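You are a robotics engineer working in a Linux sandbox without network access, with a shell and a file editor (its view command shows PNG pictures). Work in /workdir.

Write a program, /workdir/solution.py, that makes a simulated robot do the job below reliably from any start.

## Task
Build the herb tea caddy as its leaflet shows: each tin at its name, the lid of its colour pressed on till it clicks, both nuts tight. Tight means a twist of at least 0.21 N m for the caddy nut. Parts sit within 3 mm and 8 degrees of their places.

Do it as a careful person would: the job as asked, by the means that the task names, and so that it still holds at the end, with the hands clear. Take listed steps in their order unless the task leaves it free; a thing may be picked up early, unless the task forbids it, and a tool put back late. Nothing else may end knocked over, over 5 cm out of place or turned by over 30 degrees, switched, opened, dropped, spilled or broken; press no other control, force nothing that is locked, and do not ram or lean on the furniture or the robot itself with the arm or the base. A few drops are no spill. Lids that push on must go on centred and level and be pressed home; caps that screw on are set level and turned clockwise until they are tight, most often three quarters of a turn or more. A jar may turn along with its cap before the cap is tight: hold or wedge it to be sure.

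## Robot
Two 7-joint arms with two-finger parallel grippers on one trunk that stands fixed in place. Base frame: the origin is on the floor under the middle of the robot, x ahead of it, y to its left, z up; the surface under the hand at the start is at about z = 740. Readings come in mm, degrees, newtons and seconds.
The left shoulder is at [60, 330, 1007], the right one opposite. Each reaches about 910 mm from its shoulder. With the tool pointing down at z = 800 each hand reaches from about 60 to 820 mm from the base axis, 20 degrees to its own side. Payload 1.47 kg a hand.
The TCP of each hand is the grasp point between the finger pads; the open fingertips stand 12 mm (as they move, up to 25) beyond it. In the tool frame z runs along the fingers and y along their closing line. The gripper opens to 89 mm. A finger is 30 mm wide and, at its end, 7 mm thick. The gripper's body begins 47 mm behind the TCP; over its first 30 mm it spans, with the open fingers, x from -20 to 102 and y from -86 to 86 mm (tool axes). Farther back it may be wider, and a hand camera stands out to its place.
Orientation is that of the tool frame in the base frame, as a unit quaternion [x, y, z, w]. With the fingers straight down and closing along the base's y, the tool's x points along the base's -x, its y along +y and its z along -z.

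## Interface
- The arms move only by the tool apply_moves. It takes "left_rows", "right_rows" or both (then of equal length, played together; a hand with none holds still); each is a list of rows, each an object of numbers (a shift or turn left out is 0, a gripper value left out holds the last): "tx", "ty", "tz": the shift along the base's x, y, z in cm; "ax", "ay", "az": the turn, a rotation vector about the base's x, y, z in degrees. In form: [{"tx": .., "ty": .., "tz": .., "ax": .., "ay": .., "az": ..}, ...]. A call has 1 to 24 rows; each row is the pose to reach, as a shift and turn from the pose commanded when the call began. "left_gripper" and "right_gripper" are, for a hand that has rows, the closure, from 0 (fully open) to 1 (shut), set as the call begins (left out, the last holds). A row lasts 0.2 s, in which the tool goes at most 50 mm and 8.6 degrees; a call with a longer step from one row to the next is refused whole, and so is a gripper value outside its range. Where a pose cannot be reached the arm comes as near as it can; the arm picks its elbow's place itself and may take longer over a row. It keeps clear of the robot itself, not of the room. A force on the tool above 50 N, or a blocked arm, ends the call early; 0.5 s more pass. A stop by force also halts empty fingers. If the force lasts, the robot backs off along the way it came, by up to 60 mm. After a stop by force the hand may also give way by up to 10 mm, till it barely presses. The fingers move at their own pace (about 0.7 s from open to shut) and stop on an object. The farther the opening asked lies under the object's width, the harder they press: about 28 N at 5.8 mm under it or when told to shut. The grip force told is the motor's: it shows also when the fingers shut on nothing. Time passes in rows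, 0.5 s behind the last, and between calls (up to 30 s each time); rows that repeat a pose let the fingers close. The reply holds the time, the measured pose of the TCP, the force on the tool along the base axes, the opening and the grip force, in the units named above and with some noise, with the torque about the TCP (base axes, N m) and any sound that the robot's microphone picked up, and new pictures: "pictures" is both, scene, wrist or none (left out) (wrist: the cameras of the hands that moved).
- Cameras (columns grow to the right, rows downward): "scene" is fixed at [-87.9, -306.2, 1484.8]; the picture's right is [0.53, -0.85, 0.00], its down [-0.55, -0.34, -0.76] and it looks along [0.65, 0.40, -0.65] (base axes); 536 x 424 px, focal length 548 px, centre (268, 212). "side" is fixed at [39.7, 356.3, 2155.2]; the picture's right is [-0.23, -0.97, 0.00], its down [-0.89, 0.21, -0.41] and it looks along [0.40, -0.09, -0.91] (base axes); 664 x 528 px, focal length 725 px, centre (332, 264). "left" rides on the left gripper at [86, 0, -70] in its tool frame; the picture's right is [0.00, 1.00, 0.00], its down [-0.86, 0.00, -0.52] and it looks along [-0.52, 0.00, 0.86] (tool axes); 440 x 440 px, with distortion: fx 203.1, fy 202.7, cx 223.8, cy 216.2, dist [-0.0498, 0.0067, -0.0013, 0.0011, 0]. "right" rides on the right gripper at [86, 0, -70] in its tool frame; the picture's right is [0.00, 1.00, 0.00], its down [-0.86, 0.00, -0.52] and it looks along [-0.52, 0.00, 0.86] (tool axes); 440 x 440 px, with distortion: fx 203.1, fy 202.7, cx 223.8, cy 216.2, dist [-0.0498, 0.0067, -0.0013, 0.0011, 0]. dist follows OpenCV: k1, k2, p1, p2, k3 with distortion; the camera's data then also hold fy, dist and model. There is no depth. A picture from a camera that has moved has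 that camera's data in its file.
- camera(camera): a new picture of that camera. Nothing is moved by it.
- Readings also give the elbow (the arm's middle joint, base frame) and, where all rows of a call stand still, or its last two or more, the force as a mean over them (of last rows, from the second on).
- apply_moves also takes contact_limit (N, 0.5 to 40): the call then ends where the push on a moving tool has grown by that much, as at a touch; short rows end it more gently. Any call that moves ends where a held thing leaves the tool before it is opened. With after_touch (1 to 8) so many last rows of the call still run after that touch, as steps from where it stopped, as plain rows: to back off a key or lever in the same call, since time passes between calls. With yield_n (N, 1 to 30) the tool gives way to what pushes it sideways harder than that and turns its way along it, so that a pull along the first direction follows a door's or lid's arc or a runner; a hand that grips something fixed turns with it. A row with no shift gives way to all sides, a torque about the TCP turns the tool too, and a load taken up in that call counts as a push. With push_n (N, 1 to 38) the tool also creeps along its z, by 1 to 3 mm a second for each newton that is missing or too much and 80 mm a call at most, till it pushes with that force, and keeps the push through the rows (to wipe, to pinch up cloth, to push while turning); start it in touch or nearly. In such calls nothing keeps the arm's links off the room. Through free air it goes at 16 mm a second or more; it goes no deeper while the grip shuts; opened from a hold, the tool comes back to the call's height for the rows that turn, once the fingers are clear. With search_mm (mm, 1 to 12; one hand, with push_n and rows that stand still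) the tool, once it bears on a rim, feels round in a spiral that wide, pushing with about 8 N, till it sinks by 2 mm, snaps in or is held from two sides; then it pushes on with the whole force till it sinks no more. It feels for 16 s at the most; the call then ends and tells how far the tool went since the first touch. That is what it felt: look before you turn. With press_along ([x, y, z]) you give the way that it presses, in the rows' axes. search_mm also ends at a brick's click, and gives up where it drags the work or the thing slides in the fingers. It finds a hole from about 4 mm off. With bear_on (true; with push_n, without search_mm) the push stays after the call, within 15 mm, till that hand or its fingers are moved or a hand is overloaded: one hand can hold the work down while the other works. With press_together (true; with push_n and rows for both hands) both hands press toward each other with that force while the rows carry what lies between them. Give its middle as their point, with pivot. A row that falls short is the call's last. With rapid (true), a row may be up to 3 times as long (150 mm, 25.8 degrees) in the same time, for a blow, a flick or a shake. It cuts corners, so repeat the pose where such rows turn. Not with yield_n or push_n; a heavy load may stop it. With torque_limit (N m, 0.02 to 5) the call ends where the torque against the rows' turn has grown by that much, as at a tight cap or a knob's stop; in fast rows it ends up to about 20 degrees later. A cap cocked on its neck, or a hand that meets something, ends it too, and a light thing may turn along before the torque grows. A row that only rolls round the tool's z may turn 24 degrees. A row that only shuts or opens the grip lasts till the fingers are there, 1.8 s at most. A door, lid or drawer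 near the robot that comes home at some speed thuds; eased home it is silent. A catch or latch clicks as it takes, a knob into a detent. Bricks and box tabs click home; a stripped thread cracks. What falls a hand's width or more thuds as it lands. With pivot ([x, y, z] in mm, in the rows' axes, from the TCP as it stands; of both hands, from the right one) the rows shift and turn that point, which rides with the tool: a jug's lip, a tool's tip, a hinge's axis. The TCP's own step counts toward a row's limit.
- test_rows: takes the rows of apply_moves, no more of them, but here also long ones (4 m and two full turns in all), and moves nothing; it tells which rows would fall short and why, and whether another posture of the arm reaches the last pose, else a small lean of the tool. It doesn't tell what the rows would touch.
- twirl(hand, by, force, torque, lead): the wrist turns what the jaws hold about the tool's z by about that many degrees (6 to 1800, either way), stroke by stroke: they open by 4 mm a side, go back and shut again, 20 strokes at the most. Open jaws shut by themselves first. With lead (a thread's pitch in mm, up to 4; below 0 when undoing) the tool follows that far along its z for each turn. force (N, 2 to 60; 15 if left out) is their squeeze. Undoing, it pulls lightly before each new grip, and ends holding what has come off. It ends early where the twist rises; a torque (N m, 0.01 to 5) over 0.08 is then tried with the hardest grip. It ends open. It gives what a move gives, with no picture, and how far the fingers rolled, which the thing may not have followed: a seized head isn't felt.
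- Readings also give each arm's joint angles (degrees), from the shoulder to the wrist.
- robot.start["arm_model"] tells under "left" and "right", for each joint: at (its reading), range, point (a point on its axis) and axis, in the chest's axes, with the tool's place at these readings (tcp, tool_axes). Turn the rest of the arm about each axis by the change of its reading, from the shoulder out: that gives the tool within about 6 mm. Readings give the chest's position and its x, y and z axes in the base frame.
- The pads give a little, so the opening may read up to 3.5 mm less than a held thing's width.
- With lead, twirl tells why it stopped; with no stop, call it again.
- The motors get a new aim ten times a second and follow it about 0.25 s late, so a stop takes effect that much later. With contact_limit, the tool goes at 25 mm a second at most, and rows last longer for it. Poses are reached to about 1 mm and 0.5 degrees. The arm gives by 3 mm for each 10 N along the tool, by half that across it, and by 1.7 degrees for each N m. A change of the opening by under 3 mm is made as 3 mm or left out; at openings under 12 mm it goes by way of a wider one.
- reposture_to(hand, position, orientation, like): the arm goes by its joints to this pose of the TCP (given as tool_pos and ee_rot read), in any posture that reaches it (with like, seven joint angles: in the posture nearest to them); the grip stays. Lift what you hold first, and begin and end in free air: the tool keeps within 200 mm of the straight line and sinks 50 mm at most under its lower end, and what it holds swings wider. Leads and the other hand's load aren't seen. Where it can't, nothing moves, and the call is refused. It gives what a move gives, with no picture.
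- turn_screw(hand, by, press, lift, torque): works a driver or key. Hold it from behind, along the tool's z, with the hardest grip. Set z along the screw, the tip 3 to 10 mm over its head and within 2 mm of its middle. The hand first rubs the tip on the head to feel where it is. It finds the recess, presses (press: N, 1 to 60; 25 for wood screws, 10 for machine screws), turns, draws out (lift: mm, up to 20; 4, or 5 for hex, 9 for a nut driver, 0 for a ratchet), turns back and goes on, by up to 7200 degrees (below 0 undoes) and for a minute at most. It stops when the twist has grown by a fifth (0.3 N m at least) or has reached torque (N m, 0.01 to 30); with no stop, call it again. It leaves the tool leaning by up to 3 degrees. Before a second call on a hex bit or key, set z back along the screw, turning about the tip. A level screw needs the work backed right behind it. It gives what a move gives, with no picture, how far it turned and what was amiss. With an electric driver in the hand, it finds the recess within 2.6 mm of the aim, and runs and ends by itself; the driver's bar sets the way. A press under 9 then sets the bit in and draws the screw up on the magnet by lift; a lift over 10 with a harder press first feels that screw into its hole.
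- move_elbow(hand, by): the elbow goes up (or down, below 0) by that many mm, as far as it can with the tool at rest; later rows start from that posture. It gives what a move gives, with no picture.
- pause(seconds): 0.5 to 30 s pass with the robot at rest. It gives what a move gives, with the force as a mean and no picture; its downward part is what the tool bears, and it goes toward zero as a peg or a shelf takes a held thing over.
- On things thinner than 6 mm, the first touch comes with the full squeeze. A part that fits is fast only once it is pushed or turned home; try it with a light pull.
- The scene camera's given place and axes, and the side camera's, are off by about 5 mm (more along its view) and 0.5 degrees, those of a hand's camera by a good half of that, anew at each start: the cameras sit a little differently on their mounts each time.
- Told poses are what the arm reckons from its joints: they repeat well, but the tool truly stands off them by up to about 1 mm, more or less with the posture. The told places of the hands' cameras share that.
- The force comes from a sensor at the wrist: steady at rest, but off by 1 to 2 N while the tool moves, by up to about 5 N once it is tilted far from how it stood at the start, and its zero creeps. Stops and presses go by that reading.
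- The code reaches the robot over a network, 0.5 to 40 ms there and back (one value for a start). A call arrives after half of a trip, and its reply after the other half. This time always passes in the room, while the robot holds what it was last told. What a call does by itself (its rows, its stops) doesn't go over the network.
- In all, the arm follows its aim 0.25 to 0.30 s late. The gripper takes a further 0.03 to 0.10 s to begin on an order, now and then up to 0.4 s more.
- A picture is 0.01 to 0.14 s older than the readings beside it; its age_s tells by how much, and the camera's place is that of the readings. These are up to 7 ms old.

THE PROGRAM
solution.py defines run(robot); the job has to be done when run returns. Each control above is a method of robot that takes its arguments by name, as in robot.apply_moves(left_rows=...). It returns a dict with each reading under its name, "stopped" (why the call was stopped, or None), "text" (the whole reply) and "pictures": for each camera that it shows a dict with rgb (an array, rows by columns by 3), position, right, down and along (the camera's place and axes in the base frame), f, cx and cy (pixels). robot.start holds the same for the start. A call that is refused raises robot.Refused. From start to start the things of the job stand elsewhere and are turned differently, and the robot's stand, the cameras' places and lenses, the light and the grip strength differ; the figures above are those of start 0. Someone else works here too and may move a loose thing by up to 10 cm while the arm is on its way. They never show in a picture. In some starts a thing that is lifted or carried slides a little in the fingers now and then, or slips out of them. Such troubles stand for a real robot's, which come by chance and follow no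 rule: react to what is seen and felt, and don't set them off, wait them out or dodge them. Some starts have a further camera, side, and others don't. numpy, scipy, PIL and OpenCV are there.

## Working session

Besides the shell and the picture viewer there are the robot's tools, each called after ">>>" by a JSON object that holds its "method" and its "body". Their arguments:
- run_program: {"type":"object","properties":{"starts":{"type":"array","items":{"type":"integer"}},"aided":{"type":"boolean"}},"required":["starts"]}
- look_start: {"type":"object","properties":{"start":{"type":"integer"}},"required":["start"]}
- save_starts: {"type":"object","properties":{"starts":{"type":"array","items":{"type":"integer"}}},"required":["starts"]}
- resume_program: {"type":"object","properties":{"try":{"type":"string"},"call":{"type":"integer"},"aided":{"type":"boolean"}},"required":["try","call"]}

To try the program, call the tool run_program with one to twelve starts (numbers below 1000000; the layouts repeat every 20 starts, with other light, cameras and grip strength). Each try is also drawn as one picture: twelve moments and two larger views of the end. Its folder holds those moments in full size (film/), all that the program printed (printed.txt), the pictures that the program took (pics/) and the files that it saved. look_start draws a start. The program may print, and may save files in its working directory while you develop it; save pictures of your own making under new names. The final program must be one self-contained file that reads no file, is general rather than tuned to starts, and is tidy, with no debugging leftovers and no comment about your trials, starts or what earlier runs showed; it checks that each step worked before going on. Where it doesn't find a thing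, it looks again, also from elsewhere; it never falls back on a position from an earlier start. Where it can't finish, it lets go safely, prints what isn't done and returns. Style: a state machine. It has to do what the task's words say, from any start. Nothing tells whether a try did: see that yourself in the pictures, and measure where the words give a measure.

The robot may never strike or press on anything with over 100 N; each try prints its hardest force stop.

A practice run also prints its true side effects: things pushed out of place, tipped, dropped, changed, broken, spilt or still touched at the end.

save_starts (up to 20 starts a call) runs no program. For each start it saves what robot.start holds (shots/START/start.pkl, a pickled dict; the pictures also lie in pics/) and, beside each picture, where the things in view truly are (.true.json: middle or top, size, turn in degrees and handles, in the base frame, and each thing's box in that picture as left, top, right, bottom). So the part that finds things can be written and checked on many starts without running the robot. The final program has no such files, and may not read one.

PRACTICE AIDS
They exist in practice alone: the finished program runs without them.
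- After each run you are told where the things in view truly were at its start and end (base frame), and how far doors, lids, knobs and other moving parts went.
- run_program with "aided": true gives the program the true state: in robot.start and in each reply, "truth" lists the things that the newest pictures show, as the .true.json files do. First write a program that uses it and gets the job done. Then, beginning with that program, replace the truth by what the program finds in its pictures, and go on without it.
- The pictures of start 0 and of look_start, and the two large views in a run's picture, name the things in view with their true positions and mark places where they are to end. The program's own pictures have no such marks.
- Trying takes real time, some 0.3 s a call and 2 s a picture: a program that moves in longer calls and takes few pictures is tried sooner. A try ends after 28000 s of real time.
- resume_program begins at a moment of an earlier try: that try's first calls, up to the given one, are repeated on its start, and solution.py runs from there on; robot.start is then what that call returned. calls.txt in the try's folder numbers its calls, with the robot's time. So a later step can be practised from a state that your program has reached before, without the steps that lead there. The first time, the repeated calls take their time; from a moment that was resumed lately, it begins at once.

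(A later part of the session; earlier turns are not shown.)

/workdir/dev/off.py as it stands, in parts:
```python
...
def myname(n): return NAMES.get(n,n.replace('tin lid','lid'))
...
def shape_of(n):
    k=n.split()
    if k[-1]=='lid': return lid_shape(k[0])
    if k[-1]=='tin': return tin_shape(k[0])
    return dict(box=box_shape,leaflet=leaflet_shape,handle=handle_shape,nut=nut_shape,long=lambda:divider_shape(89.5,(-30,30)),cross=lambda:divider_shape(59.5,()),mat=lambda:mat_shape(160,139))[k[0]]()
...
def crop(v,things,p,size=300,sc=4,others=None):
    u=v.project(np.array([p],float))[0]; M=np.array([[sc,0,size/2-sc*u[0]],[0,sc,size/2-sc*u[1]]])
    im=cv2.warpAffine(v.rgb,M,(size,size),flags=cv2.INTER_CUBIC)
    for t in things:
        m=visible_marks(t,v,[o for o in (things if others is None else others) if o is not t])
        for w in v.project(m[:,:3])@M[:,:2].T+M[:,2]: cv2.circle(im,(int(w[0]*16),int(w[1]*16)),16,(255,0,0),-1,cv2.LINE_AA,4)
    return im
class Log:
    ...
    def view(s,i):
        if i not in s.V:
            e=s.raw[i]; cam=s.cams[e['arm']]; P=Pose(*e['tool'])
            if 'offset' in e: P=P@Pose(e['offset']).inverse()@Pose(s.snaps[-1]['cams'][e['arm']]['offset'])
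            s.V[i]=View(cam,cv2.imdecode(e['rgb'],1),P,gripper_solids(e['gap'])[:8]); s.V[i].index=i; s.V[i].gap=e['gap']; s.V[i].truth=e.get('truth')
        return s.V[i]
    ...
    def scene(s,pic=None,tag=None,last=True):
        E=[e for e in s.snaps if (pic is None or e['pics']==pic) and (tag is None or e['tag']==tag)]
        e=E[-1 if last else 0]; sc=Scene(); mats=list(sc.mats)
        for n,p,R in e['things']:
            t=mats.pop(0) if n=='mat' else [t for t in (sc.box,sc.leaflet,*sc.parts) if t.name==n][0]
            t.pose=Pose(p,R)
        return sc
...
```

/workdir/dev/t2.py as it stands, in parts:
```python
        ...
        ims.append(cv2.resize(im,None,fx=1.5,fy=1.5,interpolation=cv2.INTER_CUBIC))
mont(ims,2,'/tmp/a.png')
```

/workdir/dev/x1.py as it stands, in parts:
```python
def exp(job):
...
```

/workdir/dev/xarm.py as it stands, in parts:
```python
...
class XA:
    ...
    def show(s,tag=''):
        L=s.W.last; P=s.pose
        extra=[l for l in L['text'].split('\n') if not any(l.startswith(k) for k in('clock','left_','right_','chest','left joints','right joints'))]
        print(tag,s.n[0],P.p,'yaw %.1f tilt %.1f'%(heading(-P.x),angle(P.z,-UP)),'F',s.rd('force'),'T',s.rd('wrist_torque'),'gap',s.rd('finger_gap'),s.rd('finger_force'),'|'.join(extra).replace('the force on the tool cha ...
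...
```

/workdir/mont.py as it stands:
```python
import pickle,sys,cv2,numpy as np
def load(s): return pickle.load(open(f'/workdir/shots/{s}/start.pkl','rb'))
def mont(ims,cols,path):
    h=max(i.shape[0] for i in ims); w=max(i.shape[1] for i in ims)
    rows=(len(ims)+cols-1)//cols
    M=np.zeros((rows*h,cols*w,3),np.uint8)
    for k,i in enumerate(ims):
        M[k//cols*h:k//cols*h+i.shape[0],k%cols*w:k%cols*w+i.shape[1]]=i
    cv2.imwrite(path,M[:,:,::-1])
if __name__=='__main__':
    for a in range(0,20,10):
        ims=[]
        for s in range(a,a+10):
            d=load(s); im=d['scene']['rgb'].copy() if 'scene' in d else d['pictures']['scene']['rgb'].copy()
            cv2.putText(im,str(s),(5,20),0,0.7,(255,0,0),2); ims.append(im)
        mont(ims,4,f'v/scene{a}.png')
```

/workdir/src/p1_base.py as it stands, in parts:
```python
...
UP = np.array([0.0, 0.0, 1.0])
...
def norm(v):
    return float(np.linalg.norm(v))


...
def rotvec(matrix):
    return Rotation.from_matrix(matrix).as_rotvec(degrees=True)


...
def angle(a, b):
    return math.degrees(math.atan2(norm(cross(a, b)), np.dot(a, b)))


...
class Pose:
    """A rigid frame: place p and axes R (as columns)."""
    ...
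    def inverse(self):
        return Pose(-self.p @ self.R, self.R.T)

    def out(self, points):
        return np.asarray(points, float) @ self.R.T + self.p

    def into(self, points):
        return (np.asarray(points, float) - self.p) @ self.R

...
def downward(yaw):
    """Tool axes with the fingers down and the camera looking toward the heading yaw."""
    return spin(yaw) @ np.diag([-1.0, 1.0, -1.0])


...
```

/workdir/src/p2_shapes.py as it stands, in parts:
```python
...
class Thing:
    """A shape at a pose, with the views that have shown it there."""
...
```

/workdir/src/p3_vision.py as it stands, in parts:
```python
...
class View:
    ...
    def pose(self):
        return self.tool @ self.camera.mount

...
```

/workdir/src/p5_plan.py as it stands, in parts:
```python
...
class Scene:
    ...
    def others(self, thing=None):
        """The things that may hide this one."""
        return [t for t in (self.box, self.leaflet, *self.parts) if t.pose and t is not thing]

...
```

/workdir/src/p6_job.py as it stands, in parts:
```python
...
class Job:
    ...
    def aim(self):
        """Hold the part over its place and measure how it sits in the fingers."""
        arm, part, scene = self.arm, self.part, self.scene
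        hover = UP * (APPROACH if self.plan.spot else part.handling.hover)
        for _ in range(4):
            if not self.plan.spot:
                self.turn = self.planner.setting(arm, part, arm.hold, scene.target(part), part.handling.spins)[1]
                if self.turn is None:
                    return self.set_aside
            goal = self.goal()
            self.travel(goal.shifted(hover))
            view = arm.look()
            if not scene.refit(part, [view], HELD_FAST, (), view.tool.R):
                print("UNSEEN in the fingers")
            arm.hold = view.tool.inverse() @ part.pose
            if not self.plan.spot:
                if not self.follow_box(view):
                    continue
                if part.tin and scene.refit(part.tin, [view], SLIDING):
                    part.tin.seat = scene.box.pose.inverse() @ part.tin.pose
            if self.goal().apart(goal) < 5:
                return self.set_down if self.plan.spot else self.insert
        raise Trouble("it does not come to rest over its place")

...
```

```bash
cd /workdir && export OMP_NUM_THREADS=1; cat > /tmp/t.py <<'E'
exec(open('/workdir/dev/off.py').read())
np.set_printoptions(precision=2)
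for run in ('022_start54','022_start45'):
    L=Log(run); P=[(Pose(*e['tool'])@Pose(e['offset']).inverse()) for e in L.raw.values() if e['arm']=='left']
    X=np.array([p.p for p in P]); A=np.array([rotvec(p.R@downward(0).T) for p in P]); A=A[np.abs(A[:,:2]).max(1)<2]
    for name,D,R in (('xyz',X,np.arange(.5,2.01,.002)),('rot',A,np.arange(.2,1.01,.0005))):
        for k in range(3):
            s=[abs(np.exp(2j*np.pi*D[:,k]/q).mean()) for q in R]; print(run,name,k,'%.3f %.2f'%(R[np.argmax(s)],max(s)))
E
python /tmp/t.py; python - <<'E'
import pickle
s=pickle.load(open('/workdir/shots/0/start.pkl','rb')); print(s['text'][:1500]); print(s.keys())
E
```

```text
022_start54 xyz 0 1.288 0.21
022_start54 xyz 1 1.996 0.23
022_start54 xyz 2 1.162 0.22
022_start54 rot 0 0.237 0.21
022_start54 rot 1 0.225 0.20
022_start54 rot 2 0.771 0.36
022_start45 xyz 0 0.566 0.24
022_start45 xyz 1 0.780 0.22
022_start45 xyz 2 1.218 0.24
022_start45 rot 0 1.010 0.24
022_start45 rot 1 1.010 0.20
022_start45 rot 2 0.831 0.39
clock: 0.0
left_tool_pos: [465.4, 246.1, 1021.9]
left_ee_rot: [-0.001, 1.0, 0.0, 0.0]
left_force: [0.0, 0.1, 0.0]
left_wrist_torque: [-0.01, 0.0, 0.0]
left_finger_gap: 88.8
left_finger_force: 0.1
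left_joint angles: [75.6, -23.5, -54.8, 120.1, -19.7, 74.9, -151.3]
left_elbow: [78.9, 426.8, 1288.1]
right_tool_pos: [424.1, -183.5, 1057.3]
right_ee_rot: [0.001, 1.0, 0.002, -0.001]
right_force: [0.0, 0.0, 0.1]
right_wrist_torque: [0.0, 0.01, 0.0]
right_finger_gap: 88.8
right_finger_force: 0.0
right_joint angles: [82.7, -28.3, -48.5, 118.5, -20.8, 81.7, -138.9]
right_elbow: [85.1, -442.0, 1280.8]
chest position: [-0.2, 0.1, 1007.1]
chest axes: [[1.0, 0.0004, 0.0], [-0.0004, 1.0, 0.0], [0.0, 0.0, 1.0]]
dict_keys(['stopped', 'text', 'clock', 'left_tool_pos', 'left_ee_rot', 'left_force', 'left_wrist_torque', 'left_finger_gap', 'left_finger_force', 'left_joint angles', 'left_elbow', 'right_tool_pos', 'right_ee_rot', 'right_force', 'right_wrist_torque', 'right_finger_gap', 'right_finger_force', 'right_joint angles', 'right_elbow', 'chest position', 'chest axes', 'pictures', 'arm_model'])
```

```bash
cd /workdir && export OMP_NUM_THREADS=1; cat >> dev/off.py <<'E'
def true_of(v,name,near):
    n=name.replace('first ','').replace('second ',''); E=[e for e in (v['truth'] if isinstance(v,dict) else v.truth) or [] if myname(e['name'])==n]
    return min(E,key=lambda e:norm(e['centre']-near)) if E else None
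R22=['022_start%d'%s for s in (42,45,49,53,54,57)]
E
cat > /tmp/t.py <<'E'
exec(open('/workdir/dev/off.py').read())
for run in R22:
    L=Log(run); ref=None; n=0
    for i,e in L.raw.items():
        st,name=e['state']; T=Pose(*e['tool']); q=true_of(e,name,T.p)
        if not q: continue
        c=T.into(np.array(q['centre'],float))
        if st=='pick': ref=(name,c,q['tilt'],i); n+=.5
        elif ref and ref[0]==name and st in('aim','release','set_down') and (e['held'] or e['gap']<shape_of(name.replace('first ','').replace('second ','')).width+2):
            d=c-ref[1]
            if norm(d)>1.7 or (st=='aim' and q['tilt']>2 and ref[2]<2): print(run[-2:],i,st,name,d,'tilt',ref[2],q['tilt'],'tooltilt %.0f'%angle(T.z,-UP))
            ref=(name,c,q['tilt'],i)
    print(run,'grips',n)
E
python /tmp/t.py
```

```text
42 21 aim long divider [-0.8 -1.   5.4] tilt 0 2 tooltilt 0
42 30 aim first cross divider [-2.4 -0.8  1.1] tilt 0 0 tooltilt 0
42 36 aim second cross divider [-1.7 -0.4 -0. ] tilt 0 0 tooltilt 1
42 38 aim second cross divider [-0.1  0.2 -3.7] tilt 1 7 tooltilt 0
42 91 aim orange tin [-2.   0.3  0. ] tilt 2 3 tooltilt 1
42 106 aim purple tin [-1.6  1.4  0.6] tilt 0 1 tooltilt 0
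42 118 aim blue tin [-0.5  2.4 -0.5] tilt 0 1 tooltilt 0
42 124 aim pink lid [0.7 0.6 2.2] tilt 0 2 tooltilt 0
42 145 aim yellow lid [ 1.7 -1.3 -0.7] tilt 0 1 tooltilt 0
022_start42 grips 24.0
45 18 aim long divider [-1.6  0.9  0.1] tilt 1 1 tooltilt 0
45 36 aim pink tin [ 0.8 -1.6  0.2] tilt 0 1 tooltilt 8
45 76 aim orange tin [ 1.5 -1.5 -0.2] tilt 0 0 tooltilt 0
45 113 aim yellow lid [-2.  -1.7  0.2] tilt 12 1 tooltilt 1
45 157 aim handle [-1.6  2.1 -0.3] tilt 1 0 tooltilt 0
022_start45 grips 19.0
49 20 aim long divider [ 1.1 -1.6 -0.1] tilt 0 0 tooltilt 0
49 135 aim yellow lid [0.9 0.4 0.2] tilt 0 3 tooltilt 0
49 193 aim handle [-0.4 -1.7 -0.1] tilt 2 0 tooltilt 8
022_start49 grips 24.5
53 20 aim long divider [ 1.1 -1.6  0.6] tilt 1 0 tooltilt 0
53 26 aim first cross divider [ 1.8 -2.6  0.7] tilt 2 1 tooltilt 0
53 32 aim second cross divider [ 1.7 -2.1 -0. ] tilt 1 1 tooltilt 0
53 84 aim purple tin [0.4 1.9 0.6] tilt 0 0 tooltilt 16
53 138 aim purple lid [-0.6  2.3 -0.3] tilt 0 1 tooltilt 0
53 176 aim handle [ 0.7 -7.4 -0.6] tilt 3 1 tooltilt 0
022_start53 grips 22.0
54 18 aim long divider [2.4 2.5 2.2] tilt 1 0 tooltilt 0
54 26 aim first cross divider [0.6 2.5 6. ] tilt 0 7 tooltilt 0
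54 33 aim second cross divider [ 4.   1.7 32.1] tilt 0 22 tooltilt 0
54 34 aim second cross divider [-1.1  1.5 -1.3] tilt 22 20 tooltilt 0
54 37 aim second cross divider [-1.2 -0.4 -3.1] tilt 21 18 tooltilt 0
54 115 aim pink lid [-0.6 -1.9  0.3] tilt 0 2 tooltilt 1
54 161 aim blue lid [-1.7 -0.6 -0.4] tilt 0 0 tooltilt 8
54 167 aim handle [1.8 2.4 0. ] tilt 0 1 tooltilt 0
022_start54 grips 21.0
57 24 aim first cross divider [ 3.6 -0.2  4.2] tilt 0 4 tooltilt 0
57 26 aim first cross divider [-1.   1.  -7.3] tilt 0 11 tooltilt 4
57 28 aim first cross divider [-0.2  0.1 -1.5] tilt 0 3 tooltilt 7
57 29 aim first cross divider [ 0.8  0.5 -5.7] tilt 3 11 tooltilt 7
57 34 aim second cross divider [ 4.2 -0.7 -0.1] tilt 1 1 tooltilt 0
57 52 aim green tin [-2.3  0.6  0.2] tilt 0 0 tooltilt 0
57 67 aim yellow tin [-1.6  0.8  0.6] tilt 0 1 tooltilt 1
57 73 aim orange tin [0.6 0.4 6.4] tilt 1 0 tooltilt 0
57 83 aim purple tin [-1.6  0.5  0.5] tilt 1 2 tooltilt 0
57 101 aim pink lid [ 0.9 -2.1 -0.1] tilt 0 2 tooltilt 0
57 113 aim yellow lid [0.1 3.3 0. ] tilt 0 1 tooltilt 1
57 131 aim purple lid [-1.4  2.7  0. ] tilt 0 1 tooltilt 0
57 138 release purple lid [ 1.3  0.3 -7.8] tilt 1 0 tooltilt 0
022_start57 grips 20.0
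```

```bash
cd /workdir && export OMP_NUM_THREADS=1; cat > dev/raw.py <<'E'
# raw.py RUN:idx ... plain crops about the TCP, with the believed held part
exec(open('/workdir/dev/off.py').read())
import os
Ls={}; ims=[]; S=int(os.environ.get('S',440)); Z=float(os.environ.get('Z',1.4)); Wd=int(os.environ.get('WD',S))
for a in sys.argv[1:]:
    r,I=a.split(':'); r=r if '_' in r else '022_start'+r
    L=Ls.setdefault(r,Ls.get(r) or Log(r))
    for i in map(int,I.split(',')):
        v=L.view(i); h=L.raw[i]['held']; T=[]
        if h and not os.environ.get('PLAIN'): T=[Thing(h[0],shape_of(h[0].replace('first ','').replace('second ','')),v.tool@Pose(h[1],h[2]))]
        im=np.ascontiguousarray(crop(v,T,v.tool.out([float(os.environ.get('X',15)),0,float(os.environ.get('ZZ',0))]),S,Z)[:,(S-Wd)//2:(S+Wd)//2]); cv2.putText(im,'%d v%d'%(L.start,i),(4,16),0,0.5,(255,255,0),2); ims.append(im)
mont(ims,min(len(ims),int(os.environ.get('C',8))),'/tmp/a.png')
E
WD=170 S=520 Z=1.7 python dev/raw.py 54:25,26,32,33 57:23,24,33,34
```

```text
(no output)
```

View /tmp/a.png

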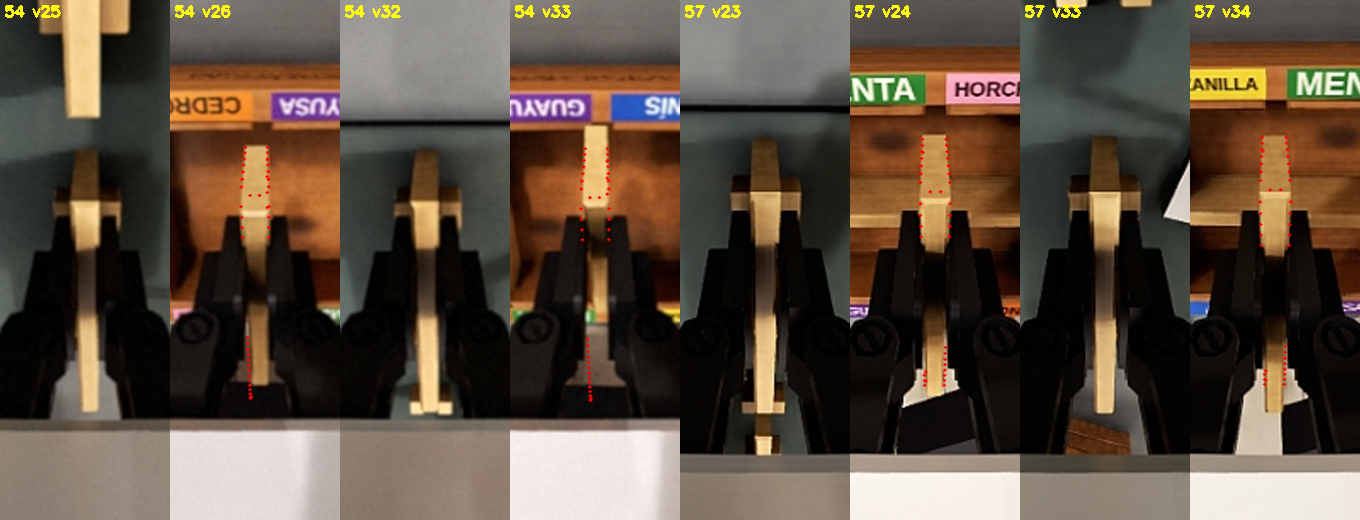

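```bash
cd /workdir && export OMP_NUM_THREADS=1; python - <<'E'
exec(open('/workdir/dev/off.py').read())
L=Log('022_start45')
print(' '.join('%d:%s/%s'%(i,e['state'][0],e['state'][1].replace(' ','_')) for i,e in L.raw.items() if i in range(33,52) or i in range(96,110) or i>131))
E
cat > dev/show.py <<'E'
# show.py RUN 46 47:name ...   overlay of the last snapshot at each view, beside the plain picture
exec(open('/workdir/dev/off.py').read())
import os
L=Log(sys.argv[1]); ims=[]; S=int(os.environ.get('S',330)); Z=float(os.environ.get('Z',2.2))
for a in sys.argv[2:]:
    i=int(a.split(':')[0]); v=L.view(i)
    E=[e for e in L.snaps if e['pics']==i and e['tag'].startswith('refit')] or [e for e in L.snaps if e['pics']>=i][:1]
    sc=L.scene(pic=E[-1]['pics'],tag=E[-1]['tag']); T=sc.others()
    name=a.split(':')[1].replace('_',' ') if ':' in a else L.raw[i]['state'][1]
    t=[t for t in T if t.name==name]; c=t[0].pose.p-t[0].pose.z*min(12,t[0].shape.height/2) if t else v.tool.p
    im=crop(v,T,c,S,Z); cv2.putText(im,str(i),(4,16),0,0.55,(255,255,0),2)
    ims+= [im] if os.environ.get('NOPLAIN') else [im,crop(v,[],c,S,Z)]
mont(ims,min(len(ims),int(os.environ.get('C',4))),'/tmp/a.png')
E
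NOPLAIN=1 S=400 Z=3.2 python dev/show.py 022_start45 36 38 48 50 100 102 106 108
```

```text
33:locate/pink_tin 34:pick/pink_tin 35:pick/pink_tin 36:aim/pink_tin 37:release/pink_tin 38:verify/pink_tin 39:locate/green_tin 40:pick/green_tin 41:pick/green_tin 42:aim/green_tin 43:set_down/green_tin 44:set_down/green_tin 45:locate/green_tin 46:pick/green_tin 47:pick/green_tin 48:aim/green_tin 49:release/green_tin 50:verify/green_tin 51:verify/green_tin 96:verify/blue_tin 97:locate/pink_lid 98:pick/pink_lid 99:pick/pink_lid 100:aim/pink_lid 101:release/pink_lid 102:verify/pink_lid 103:locate/green_lid 104:pick/green_lid 105:pick/green_lid 106:aim/green_lid 107:release/green_lid 108:verify/green_lid 109:locate/yellow_lid 132:release/blue_lid 133:verify/blue_lid 134:inspect/handle 135:inspect/handle 136:inspect/pink_lid 137:inspect/pink_lid 138:inspect/handle 139:inspect/handle 140:inspect/handle 141:inspect/handle 142:inspect/handle 143:inspect/handle 144:inspect/yellow_lid 145:inspect/yellow_lid 146:inspect/yellow_lid 147:inspect/yellow_lid 148:inspect/handle 149:inspect/handle 150:inspect/handle 151:inspect/handle 152:inspect/handle 153:inspect/handle 154:locate/handle 155:pick/handle 156:pick/handle 157:aim/handle 158:release/handle 159:verify/handle 160:locate/first_nut 161:locate/first_nut 162:locate/first_nut 163:pick/first_nut 164:pick/first_nut 165:aim/first_nut 166:aim/first_nut 167:release/first_nut 168:verify/first_nut 169:locate/second_nut 170:locate/second_nut 171:locate/second_nut 172:pick/second_nut 173:pick/second_nut 174:aim/second_nut 175:release/second_nut 176:verify/second_nut
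```

View /tmp/a.png

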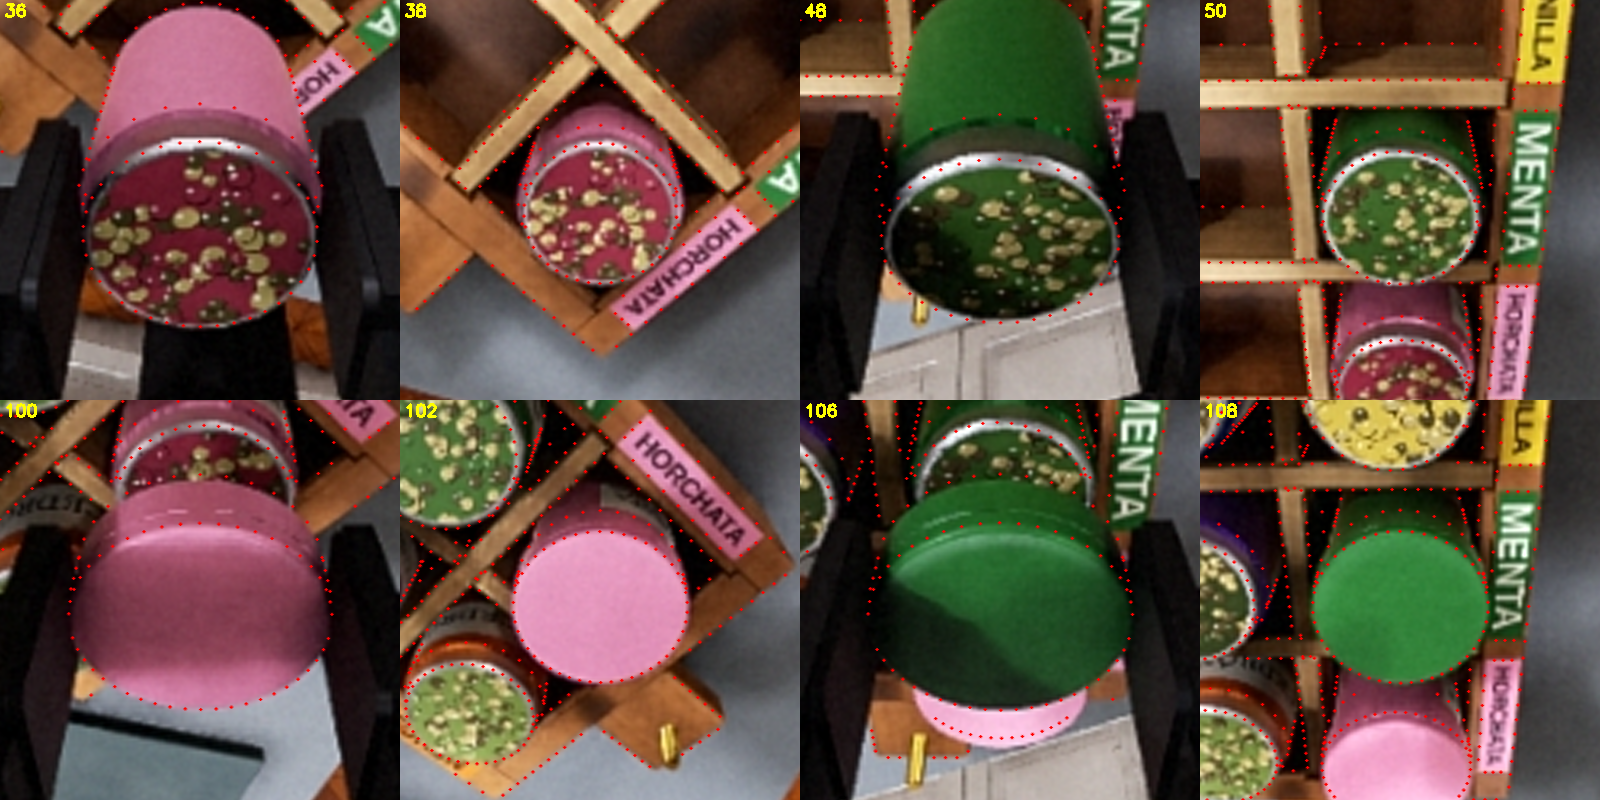

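```bash
cd /workdir && ls && wc -l src/*.py dev/*.py && cat src/p1_base.py src/p2_shapes.py
```

```text
build.py
cal0.pkl
dev
geo.py
lg
mont.py
pics
runs
sh.py
shots
solution.py
src
start0
truth.pkl
v
   115 src/p1_base.py
   300 src/p2_shapes.py
   368 src/p3_vision.py
   174 src/p4_motion.py
   345 src/p5_plan.py
   470 src/p6_job.py
    27 dev/e1.py
    14 dev/e10.py
    13 dev/e11.py
    24 dev/e2.py
    23 dev/e3.py
    19 dev/e4.py
    23 dev/e5.py
    19 dev/e6.py
    17 dev/e7.py
    12 dev/e8.py
    19 dev/e9.py
    30 dev/fing.py
    15 dev/inhand.py
    19 dev/ins.py
    13 dev/m1.py
    12 dev/m2.py
    35 dev/m3.py
    19 dev/m4.py
    28 dev/m5.py
    36 dev/m6.py
    20 dev/m7.py
    11 dev/m8.py
    69 dev/off.py
    13 dev/pairs.py
    12 dev/raw.py
    32 dev/res.py
   137 dev/shim.py
    13 dev/show.py
     3 dev/sub.py
    20 dev/t1.py
     9 dev/t2.py
    40 dev/t3.py
     7 dev/times.py
    24 dev/x1.py
    69 dev/xarm.py
    38 dev/xlib.py
  2706 total
import collections
import functools
import itertools
import math
import operator
from dataclasses import dataclass

import cv2
import numpy as np
from scipy.spatial.transform import Rotation

UP = np.array([0.0, 0.0, 1.0])
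LEVEL = np.array([1.0, 1.0, 0.0])
FULL_GAP = 88.8
TABLE = 740.0
first_item = operator.itemgetter(0)


def unit(v):
    v = np.asarray(v, float)
    return v / np.maximum(np.linalg.norm(v, axis=-1, keepdims=True), 1e-9)


def norm(v):
    return float(np.linalg.norm(v))


def rot(vector):
    """Rotation matrix of a rotation vector in degrees."""
    return cv2.Rodrigues(np.radians(np.asarray(vector, float)))[0]


def rotvec(matrix):
    return Rotation.from_matrix(matrix).as_rotvec(degrees=True)


def spin(degrees):
    return rot(UP * degrees)


def angle(a, b):
    return math.degrees(math.atan2(norm(cross(a, b)), np.dot(a, b)))


def wrap(degrees, period=360.0):
    return (degrees + period / 2) % period - period / 2


def heading(v):
    return math.degrees(math.atan2(v[1], v[0]))


def cross(a, b):
    return np.array([a[1] * b[2] - a[2] * b[1], a[2] * b[0] - a[0] * b[2], a[0] * b[1] - a[1] * b[0]])


def swing(a, b):
    """The shortest rotation that takes direction a to direction b."""
    axis = cross(a, b)
    if norm(axis) < 1e-7:
        axis = cross(a, [1.0, 0.3, 0.1])
    return rot(axis / norm(axis) * angle(a, b))


class Pose:
    """A rigid frame: place p and axes R (as columns)."""

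    def __init__(self, p=(0, 0, 0), R=None):
        self.p = np.array(p, float)
        self.R = np.eye(3) if R is None else np.array(R, float)

    def __matmul__(self, other):
        return Pose(self.p + self.R @ other.p, self.R @ other.R)

    def inverse(self):
        return Pose(-self.p @ self.R, self.R.T)

    def out(self, points):
        return np.asarray(points, float) @ self.R.T + self.p

    def into(self, points):
        return (np.asarray(points, float) - self.p) @ self.R

    def shifted(self, shift):
        return Pose(self.p + shift, self.R)

    def turned(self, matrix, about=None):
        about = self.p if about is None else about
        return Pose(about + matrix @ (self.p - about), matrix @ self.R)

    def apart(self, other):
        """The distance to the other pose, with each degree of turn counted as a millimetre."""
        return norm(self.p - other.p) + norm(rotvec(self.R @ other.R.T))

    @property
    def x(self):
        return self.R[:, 0]

    @property
    def y(self):
        return self.R[:, 1]

    @property
    def z(self):
        return self.R[:, 2]


def downward(yaw):
    """Tool axes with the fingers down and the camera looking toward the heading yaw."""
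    return spin(yaw) @ np.diag([-1.0, 1.0, -1.0])


def tip_length(gap):
    """How far the fingertips stand beyond the TCP at this opening."""
    return math.sqrt(55.0 ** 2 - (35.5 - (FULL_GAP - gap) / 2) ** 2) - 30.0


# ---------------------------------------------------------------- shapes

class Solid:
    """A block given by its half sizes or, with round=True, a drum about its z."""

    def __init__(self, centre, half, round=False, turn=(0, 0, 0)):
        self.pose = Pose(centre, rot(turn))
        self.half = np.array(half, float)
        self.round = round

    def distance(self, points):
        q = np.abs(self.pose.into(points))
        if self.round:
            q = np.stack([np.hypot(q[..., 0], q[..., 1]), q[..., 2]], -1) - self.half[1:]
        else:
            q = q - self.half
        return np.linalg.norm(np.maximum(q, 0), axis=-1) + np.minimum(q.max(-1), 0)

    def hides(self, eye, points, margin):
        """Whether the solid, grown by margin, lies between the eye and each point."""
        start = self.pose.into(eye)
        ray = self.pose.into(points) - start + 1e-9
        half = np.maximum(self.half + margin, 0.01)
        one, two = (-half - start) / ray, (half - start) / ray
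        enter, leave = np.minimum(one, two).max(-1), np.maximum(one, two).min(-1)
        if self.round:
            a, b = (ray[:, :2] ** 2).sum(-1), ray[:, :2] @ start[:2]
            root = np.sqrt(np.maximum(b * b - a * (start[:2] @ start[:2] - half[0] ** 2), 0))
            enter, leave = np.maximum(enter, (-b - root) / a), np.minimum(leave, (-b + root) / a)
        return (enter < leave) & (enter < 1) & (leave > 0)

    def skin(self, spacing):
        """Points spread over the surface."""
        steps = [np.linspace(-h, h, max(2, math.ceil(2 * h / spacing) + 1)) for h in self.half]
        grid = np.stack(np.meshgrid(*steps), -1).reshape(-1, 3)
        grid = grid[(np.abs(grid) > self.half - 1e-6).any(1)]
        if self.round:
            grid[:, :2] = unit(grid[:, :2]) * np.abs(grid[:, :2]).max(1, keepdims=True)
        return self.pose.out(grid)


def block(x, y, z):
    """A block from its three spans; a single number stands for a span about zero."""
    spans = np.array([(-s, s) if np.isscalar(s) else s for s in (x, y, z)], float)
    return Solid(spans.mean(1), np.abs(spans[:, 1] - spans[:, 0]) / 2)


def drum(radius, low, high, x=0.0):
    return Solid((x, 0, (low + high) / 2), (radius, radius, (high - low) / 2), round=True)


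def line(a, b, spacing=5.0):
    """Edge marks along a line: rows of point, direction and whether it is a bright streak."""
    a, b = np.array(a, float), np.array(b, float)
    count = max(2, round(norm(b - a) / spacing))
    shares = (np.arange(count)[:, None] + 1) / (count + 1)
    return np.hstack([a + (b - a) * shares, np.tile(unit(b - a), (count, 1)), 0 * shares])


def ring(radius, z, count=32, x=0.0, streak=False):
    a = np.arange(count) * 2 * math.pi / count
    cos, sin = np.cos(a), np.sin(a)
    return np.stack([x + radius * cos, radius * sin, z + 0 * a, -sin, cos, 0 * a, streak + 0 * a], 1)


def rectangle(x, y, z, spacing=5.0):
    corners = [(x[0], y[0], z), (x[1], y[0], z), (x[1], y[1], z), (x[0], y[1], z)]
    return np.vstack([line(corners[i - 1], corners[i], spacing) for i in range(4)])


SIGNS = (-1, 1)
UPRIGHT, ON_END, ON_SIDE = (0, 0, 0), (0, 90, 0), (90, 0, 0)


class Shape:
    """A kind of thing, with its origin in the middle of its top and its z up.

    solids give its bulk, marks its visible edges and paint its colours. rests lists the ways it
    may lie, each as a turn, the period of its looks about the vertical and how far it may lean.
    """

    def __init__(self, solids, marks=(), paint=(), rests=(), width=None):
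        self.solids, self.paint, self.rests, self.width = solids, paint, rests, width
        self.marks = np.vstack([np.zeros((0, 7)), *marks])
        corners = np.vstack([s.skin(1000) for s in solids])
        self.radius = float(np.linalg.norm(corners, axis=1).max())
        self.skin = np.vstack([s.skin(max(6, self.radius / 12)) for s in solids])
        self.height = -float(corners[:, 2].min())
        self.round = solids[0].round
        self.spots = [(colour, s.skin(max(5, s.half.max() / 5))) for colour, s in paint]

    def edges(self, eye):
        """The marks, and the outlines that its drums show to this eye."""
        found = [self.marks]
        for s in self.solids if self.round else ():
            radius, far = s.half[0], max(norm(eye[:2]), s.half[0] + 0.1)
            for sign in SIGNS:
                way = spin(heading(eye) + sign * math.degrees(math.acos(radius / far)))[:, 0]
                foot = s.pose.p + way * radius
                found.append(line(foot - UP * s.half[2], foot + UP * s.half[2], 4.0))
        return np.vstack(found)


CELLS = {"pink": (60, 30), "green": (0, 30), "yellow": (-60, 30),
         "orange": (60, -30), "purple": (0, -30), "blue": (-60, -30)}
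BOX_DEPTH = 37.0
STUD_X, STUD_TOP = 122.3, 20.0
FOOT_TOP = 7.0
PALM = block((-30, 36), 54, (-170, -47))


def box_shape():
    solids = [block(102, 74, (-49, -BOX_DEPTH))]
    marks, paint = [], [("wood", block(102, 74, (-20, 0)))]
    for s in SIGNS:
        lug = block((s * 102, s * 136), 17.5, (-16, 0))
        solids += [block(102, (s * 56, s * 74), (-49, 0)), block((s * 86, s * 102), 74, (-49, 0)),
                   lug, drum(3, 0, STUD_TOP, s * STUD_X)]
        paint.append(("wood", lug))
        marks += [line((-102, s * 74, 0), (102, s * 74, 0), 7),
                  line((s * 136, -17.5, 0), (s * 136, 17.5, 0))]
        for t in SIGNS:
            marks += [line((s * 102, t * 20, 0), (s * 102, t * 74, 0)),
                      line((s * 86, t * 5, 0), (s * 86, t * 56, 0)),
                      line((s * 103, t * 17.5, 0), (s * 136, t * 17.5, 0))]
    for colour, (x, y) in CELLS.items():
        near, far = math.copysign(61, y), math.copysign(73, y)
        paint.append((colour, block((x - 24, x + 24), (near + y / 20, far - y / 20), (0, 1.2))))
        marks.append(line((x - 26, math.copysign(56, y), 0), (x + 26, math.copysign(56, y), 0)))
        if colour != "orange":
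            marks.append(line((x - 26, near, 1.2), (x + 26, near, 1.2), 7))
            marks += [line((x + s * 26, near, 1.2), (x + s * 26, far, 1.2), 4) for s in SIGNS]
    return Shape(solids, marks, paint, [(UPRIGHT, 360, 0)])


def divider_shape(half, top_slots):
    body = block(half, 4, (-36.5, 0))
    cuts = [-half] + [x + s * 4.3 for x in top_slots for s in SIGNS] + [half]
    marks = [rectangle(span, (-4, 4), 0, 4) for span in zip(cuts[::2], cuts[1::2])]
    for s in SIGNS:
        marks.append(line((-half, s * 4, -36.5), (half, s * 4, -36.5), 8))
        marks += [line((t * half, s * 4, -36.5), (t * half, s * 4, 0)) for t in SIGNS]
        marks += [line((x, s * 4, -18), (x, s * 4, 0)) for x in cuts[1:-1]]
        if not top_slots:
            marks += [line((t * 4.3, s * 4, -36.5), (t * 4.3, s * 4, -18)) for t in SIGNS]
    paint = [("pale", block(half, 4, (-2, 0))), ("pale", body)]
    return Shape([body], marks, paint, [(UPRIGHT, 180, 0), (ON_SIDE, 360, 0)], 8.0)


def tin_shape(colour):
    body, neck = drum(23, -60, -8), drum(21.4, -8, 0)
    marks = [ring(20.5, -0.3, 40, streak=True), ring(23, -60), ring(23, -8.5, 24)]
    paint = [(colour, body), ("tinted", drum(18, -1, 0))]
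    shape = Shape([body, neck], marks, paint, [(UPRIGHT, 0, 15), (ON_END, 360, 0)], 45.8)
    lower = drum(23, -60, -36).skin(6)
    shape.spots = [(colour, lower[lower[:, 2] < -37]), shape.spots[1], ("plain", ring(21.5, -4)[:, :3])]
    return shape


def lid_shape(colour):
    body = drum(24.4, -14, 0)
    marks = [ring(24.0, -0.3, 48), ring(24.4, -14)]
    return Shape([body], marks, [(colour, body)], [(UPRIGHT, 0, 15)], 49.0)


def nut_shape():
    body = drum(13.8, -14, 0)
    marks = [ring(13.4, -0.3), ring(13.8, -14, 20), ring(3.4, 0, 10)]
    return Shape([body], marks, [("brass", body)], [(UPRIGHT, 0, 0), (ON_END, 180, 0)], 27.3)


def handle_shape():
    grip, foot = block(66, 9, (-14, 0)), -76.0
    solids, marks = [grip], []
    for s in SIGNS:
        solids += [block((s * 100, s * 136), 16, (-82, foot)),
                   Solid((s * 85, 0, -39), (2, 8.6, 40), turn=(0, -s * 21.3, 0))]
        marks += [rectangle((s * 100, s * 136), (-16, 16), foot, 4),
                  ring(3.3, foot, 10, s * STUD_X),
                  line((s * 72, -8.6, -2), (s * 72, 8.6, -2), 4)]
        marks += [line((-64, s * 9, z), (64, s * 9, z), 7) for z in (-1.5, -12.5)]
        marks += [line((s * 101, t * 8.6, foot), (s * 72.5, t * 8.6, -3), 7) for t in SIGNS]
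    return Shape(solids, marks, [("wood", grip)], [(UPRIGHT, 180, 0)], 18.0)


def leaflet_shape():
    """A card that leans back, toward its x. Its origin is the middle of its lower edge."""
    card = Pose(R=rot((0, 30, 0)))

    def patch(y, z, half):
        return Solid(card.out((0, y, z)), half, turn=(0, 30, 0))

    corners = card.out([(0, -212, 0), (0, 212, 0), (0, 212, 302), (0, -212, 302)])
    pictures = [(152, 35, 28), (25, 40, 38), (-127, 40, 44)]
    pictures += [(y, 118, 32) for y in (152, 51, -51, -152)]
    solids = [Solid(card.out((2, 0, 151)), (2, 212, 151), turn=(0, 30, 0)),
              block((20, 150), 208, (-5, 20))]
    marks = [line(corners[i - 1], corners[i], 10) for i in range(4)]
    paint = [("tinted", patch(y, z, (6, half, 12))) for y, z, half in pictures]
    return Shape(solids, marks, paint, [((0, 0, -40), 80, 0)])


def mat_shape(x, y):
    body = block(x, y, (-9, 0))
    return Shape([body], [rectangle((-x, x), (-y, y), 0, 8)], [("mat", body)], [(UPRIGHT, 180, 0)])


def stands_shape(half):
    """The small blocks between which a divider stands at first."""
    solids = [block((x - 8, x + 8), 13, (-36.5, -23)) for x in (-0.64 * half, 0.64 * half)]
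    return Shape(solids)


def gripper_solids(gap):
    """The hand in the tool's frame, from the fingertips to the wrist."""
    tip, side = tip_length(gap), gap / 2
    solids = []
    for s in SIGNS:
        solids += [block(15, (s * side, s * (side + 7)), (tip - 18, tip)),
                   block(15, (s * side, s * (side + 11)), (tip - 43, tip - 18)),
                   block(17, (s * side, s * (side + 24)), (tip - 62, tip - 43)),
                   block(20, (s * 10, s * (side + 42)), (-85, min(-40, tip - 62)))]
    return solids + [PALM, drum(52, -300, -170), block((36, 102), 22, (-112, -57))]


def open_fingers_shape():
    """The palm, and those edges of the open fingers that the hand's camera sees."""
    marks = []
    for s in SIGNS:
        marks += [line((-15, s * 44.7, -20), (-15, s * 44.7, 9), 2),
                  line((-13, s * 45.7, 12), (13, s * 45.7, 12), 2),
                  line((15, s * 46.5, 9.6), (15, s * 50, 9.6), 0.5),
                  line((15, s * 52, -3), (15, s * 52, 11), 1.5)]
    return Shape([PALM], marks)


@functools.cache
def hand_shape(gap):
    return Shape(gripper_solids(gap))


def hand(tool, gap):
    return Thing("hand", hand_shape(round(gap)), tool)


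class Thing:
    """A shape at a pose, with the views that have shown it there."""

    def __init__(self, name, shape, pose=None):
        self.name, self.shape, self.pose = name, shape, pose
        self.views = []
        self.skinned = (None, None, None)

    def at(self, pose):
        return Thing(self.name, self.shape, pose)

    def distance(self, points):
        local = self.pose.into(points)
        return np.min([s.distance(local) for s in self.shape.solids], axis=0)

    def hides(self, eye, points, margin):
        hidden = np.zeros(len(points), bool)
        rays, toward = unit(points - eye), self.pose.p - eye
        near = toward @ toward - (rays @ toward) ** 2 < (self.shape.radius + 5) ** 2
        if near.any():
            eye, local = self.pose.into(eye), self.pose.into(points[near])
            hidden[near] = np.any([s.hides(eye, local, margin) for s in self.shape.solids], axis=0)
        return hidden

    def surface(self):
        """Points on its surface, and the lowest and highest corner of the box round them."""
        if self.skinned[0] is not self.pose:
            skin = self.pose.out(self.shape.skin)
            self.skinned = (self.pose, skin, np.array([skin.min(0), skin.max(0)]))
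        return self.skinned[1:]

    def clearance(self, other, most):
        """The room between the two things, counted up to most."""
        for a, b in ((self, other), (other, self)):
            (skin, bounds), (low, high) = a.surface(), b.surface()[1]
            if (bounds[0] > high + most).any() or (bounds[1] < low - most).any():
                break
            near = skin[((skin > low - max(most, 0)) & (skin < high + max(most, 0))).all(1)]
            if len(near):
                most = min(most, b.distance(near).min())
        return most

    @property
    def bottom(self):
        return self.surface()[1][0, 2]

    @property
    def middle(self):
        return self.pose.p - self.pose.z * self.shape.height / 2

    @property
    def tilt(self):
        return angle(self.pose.z, UP)
```

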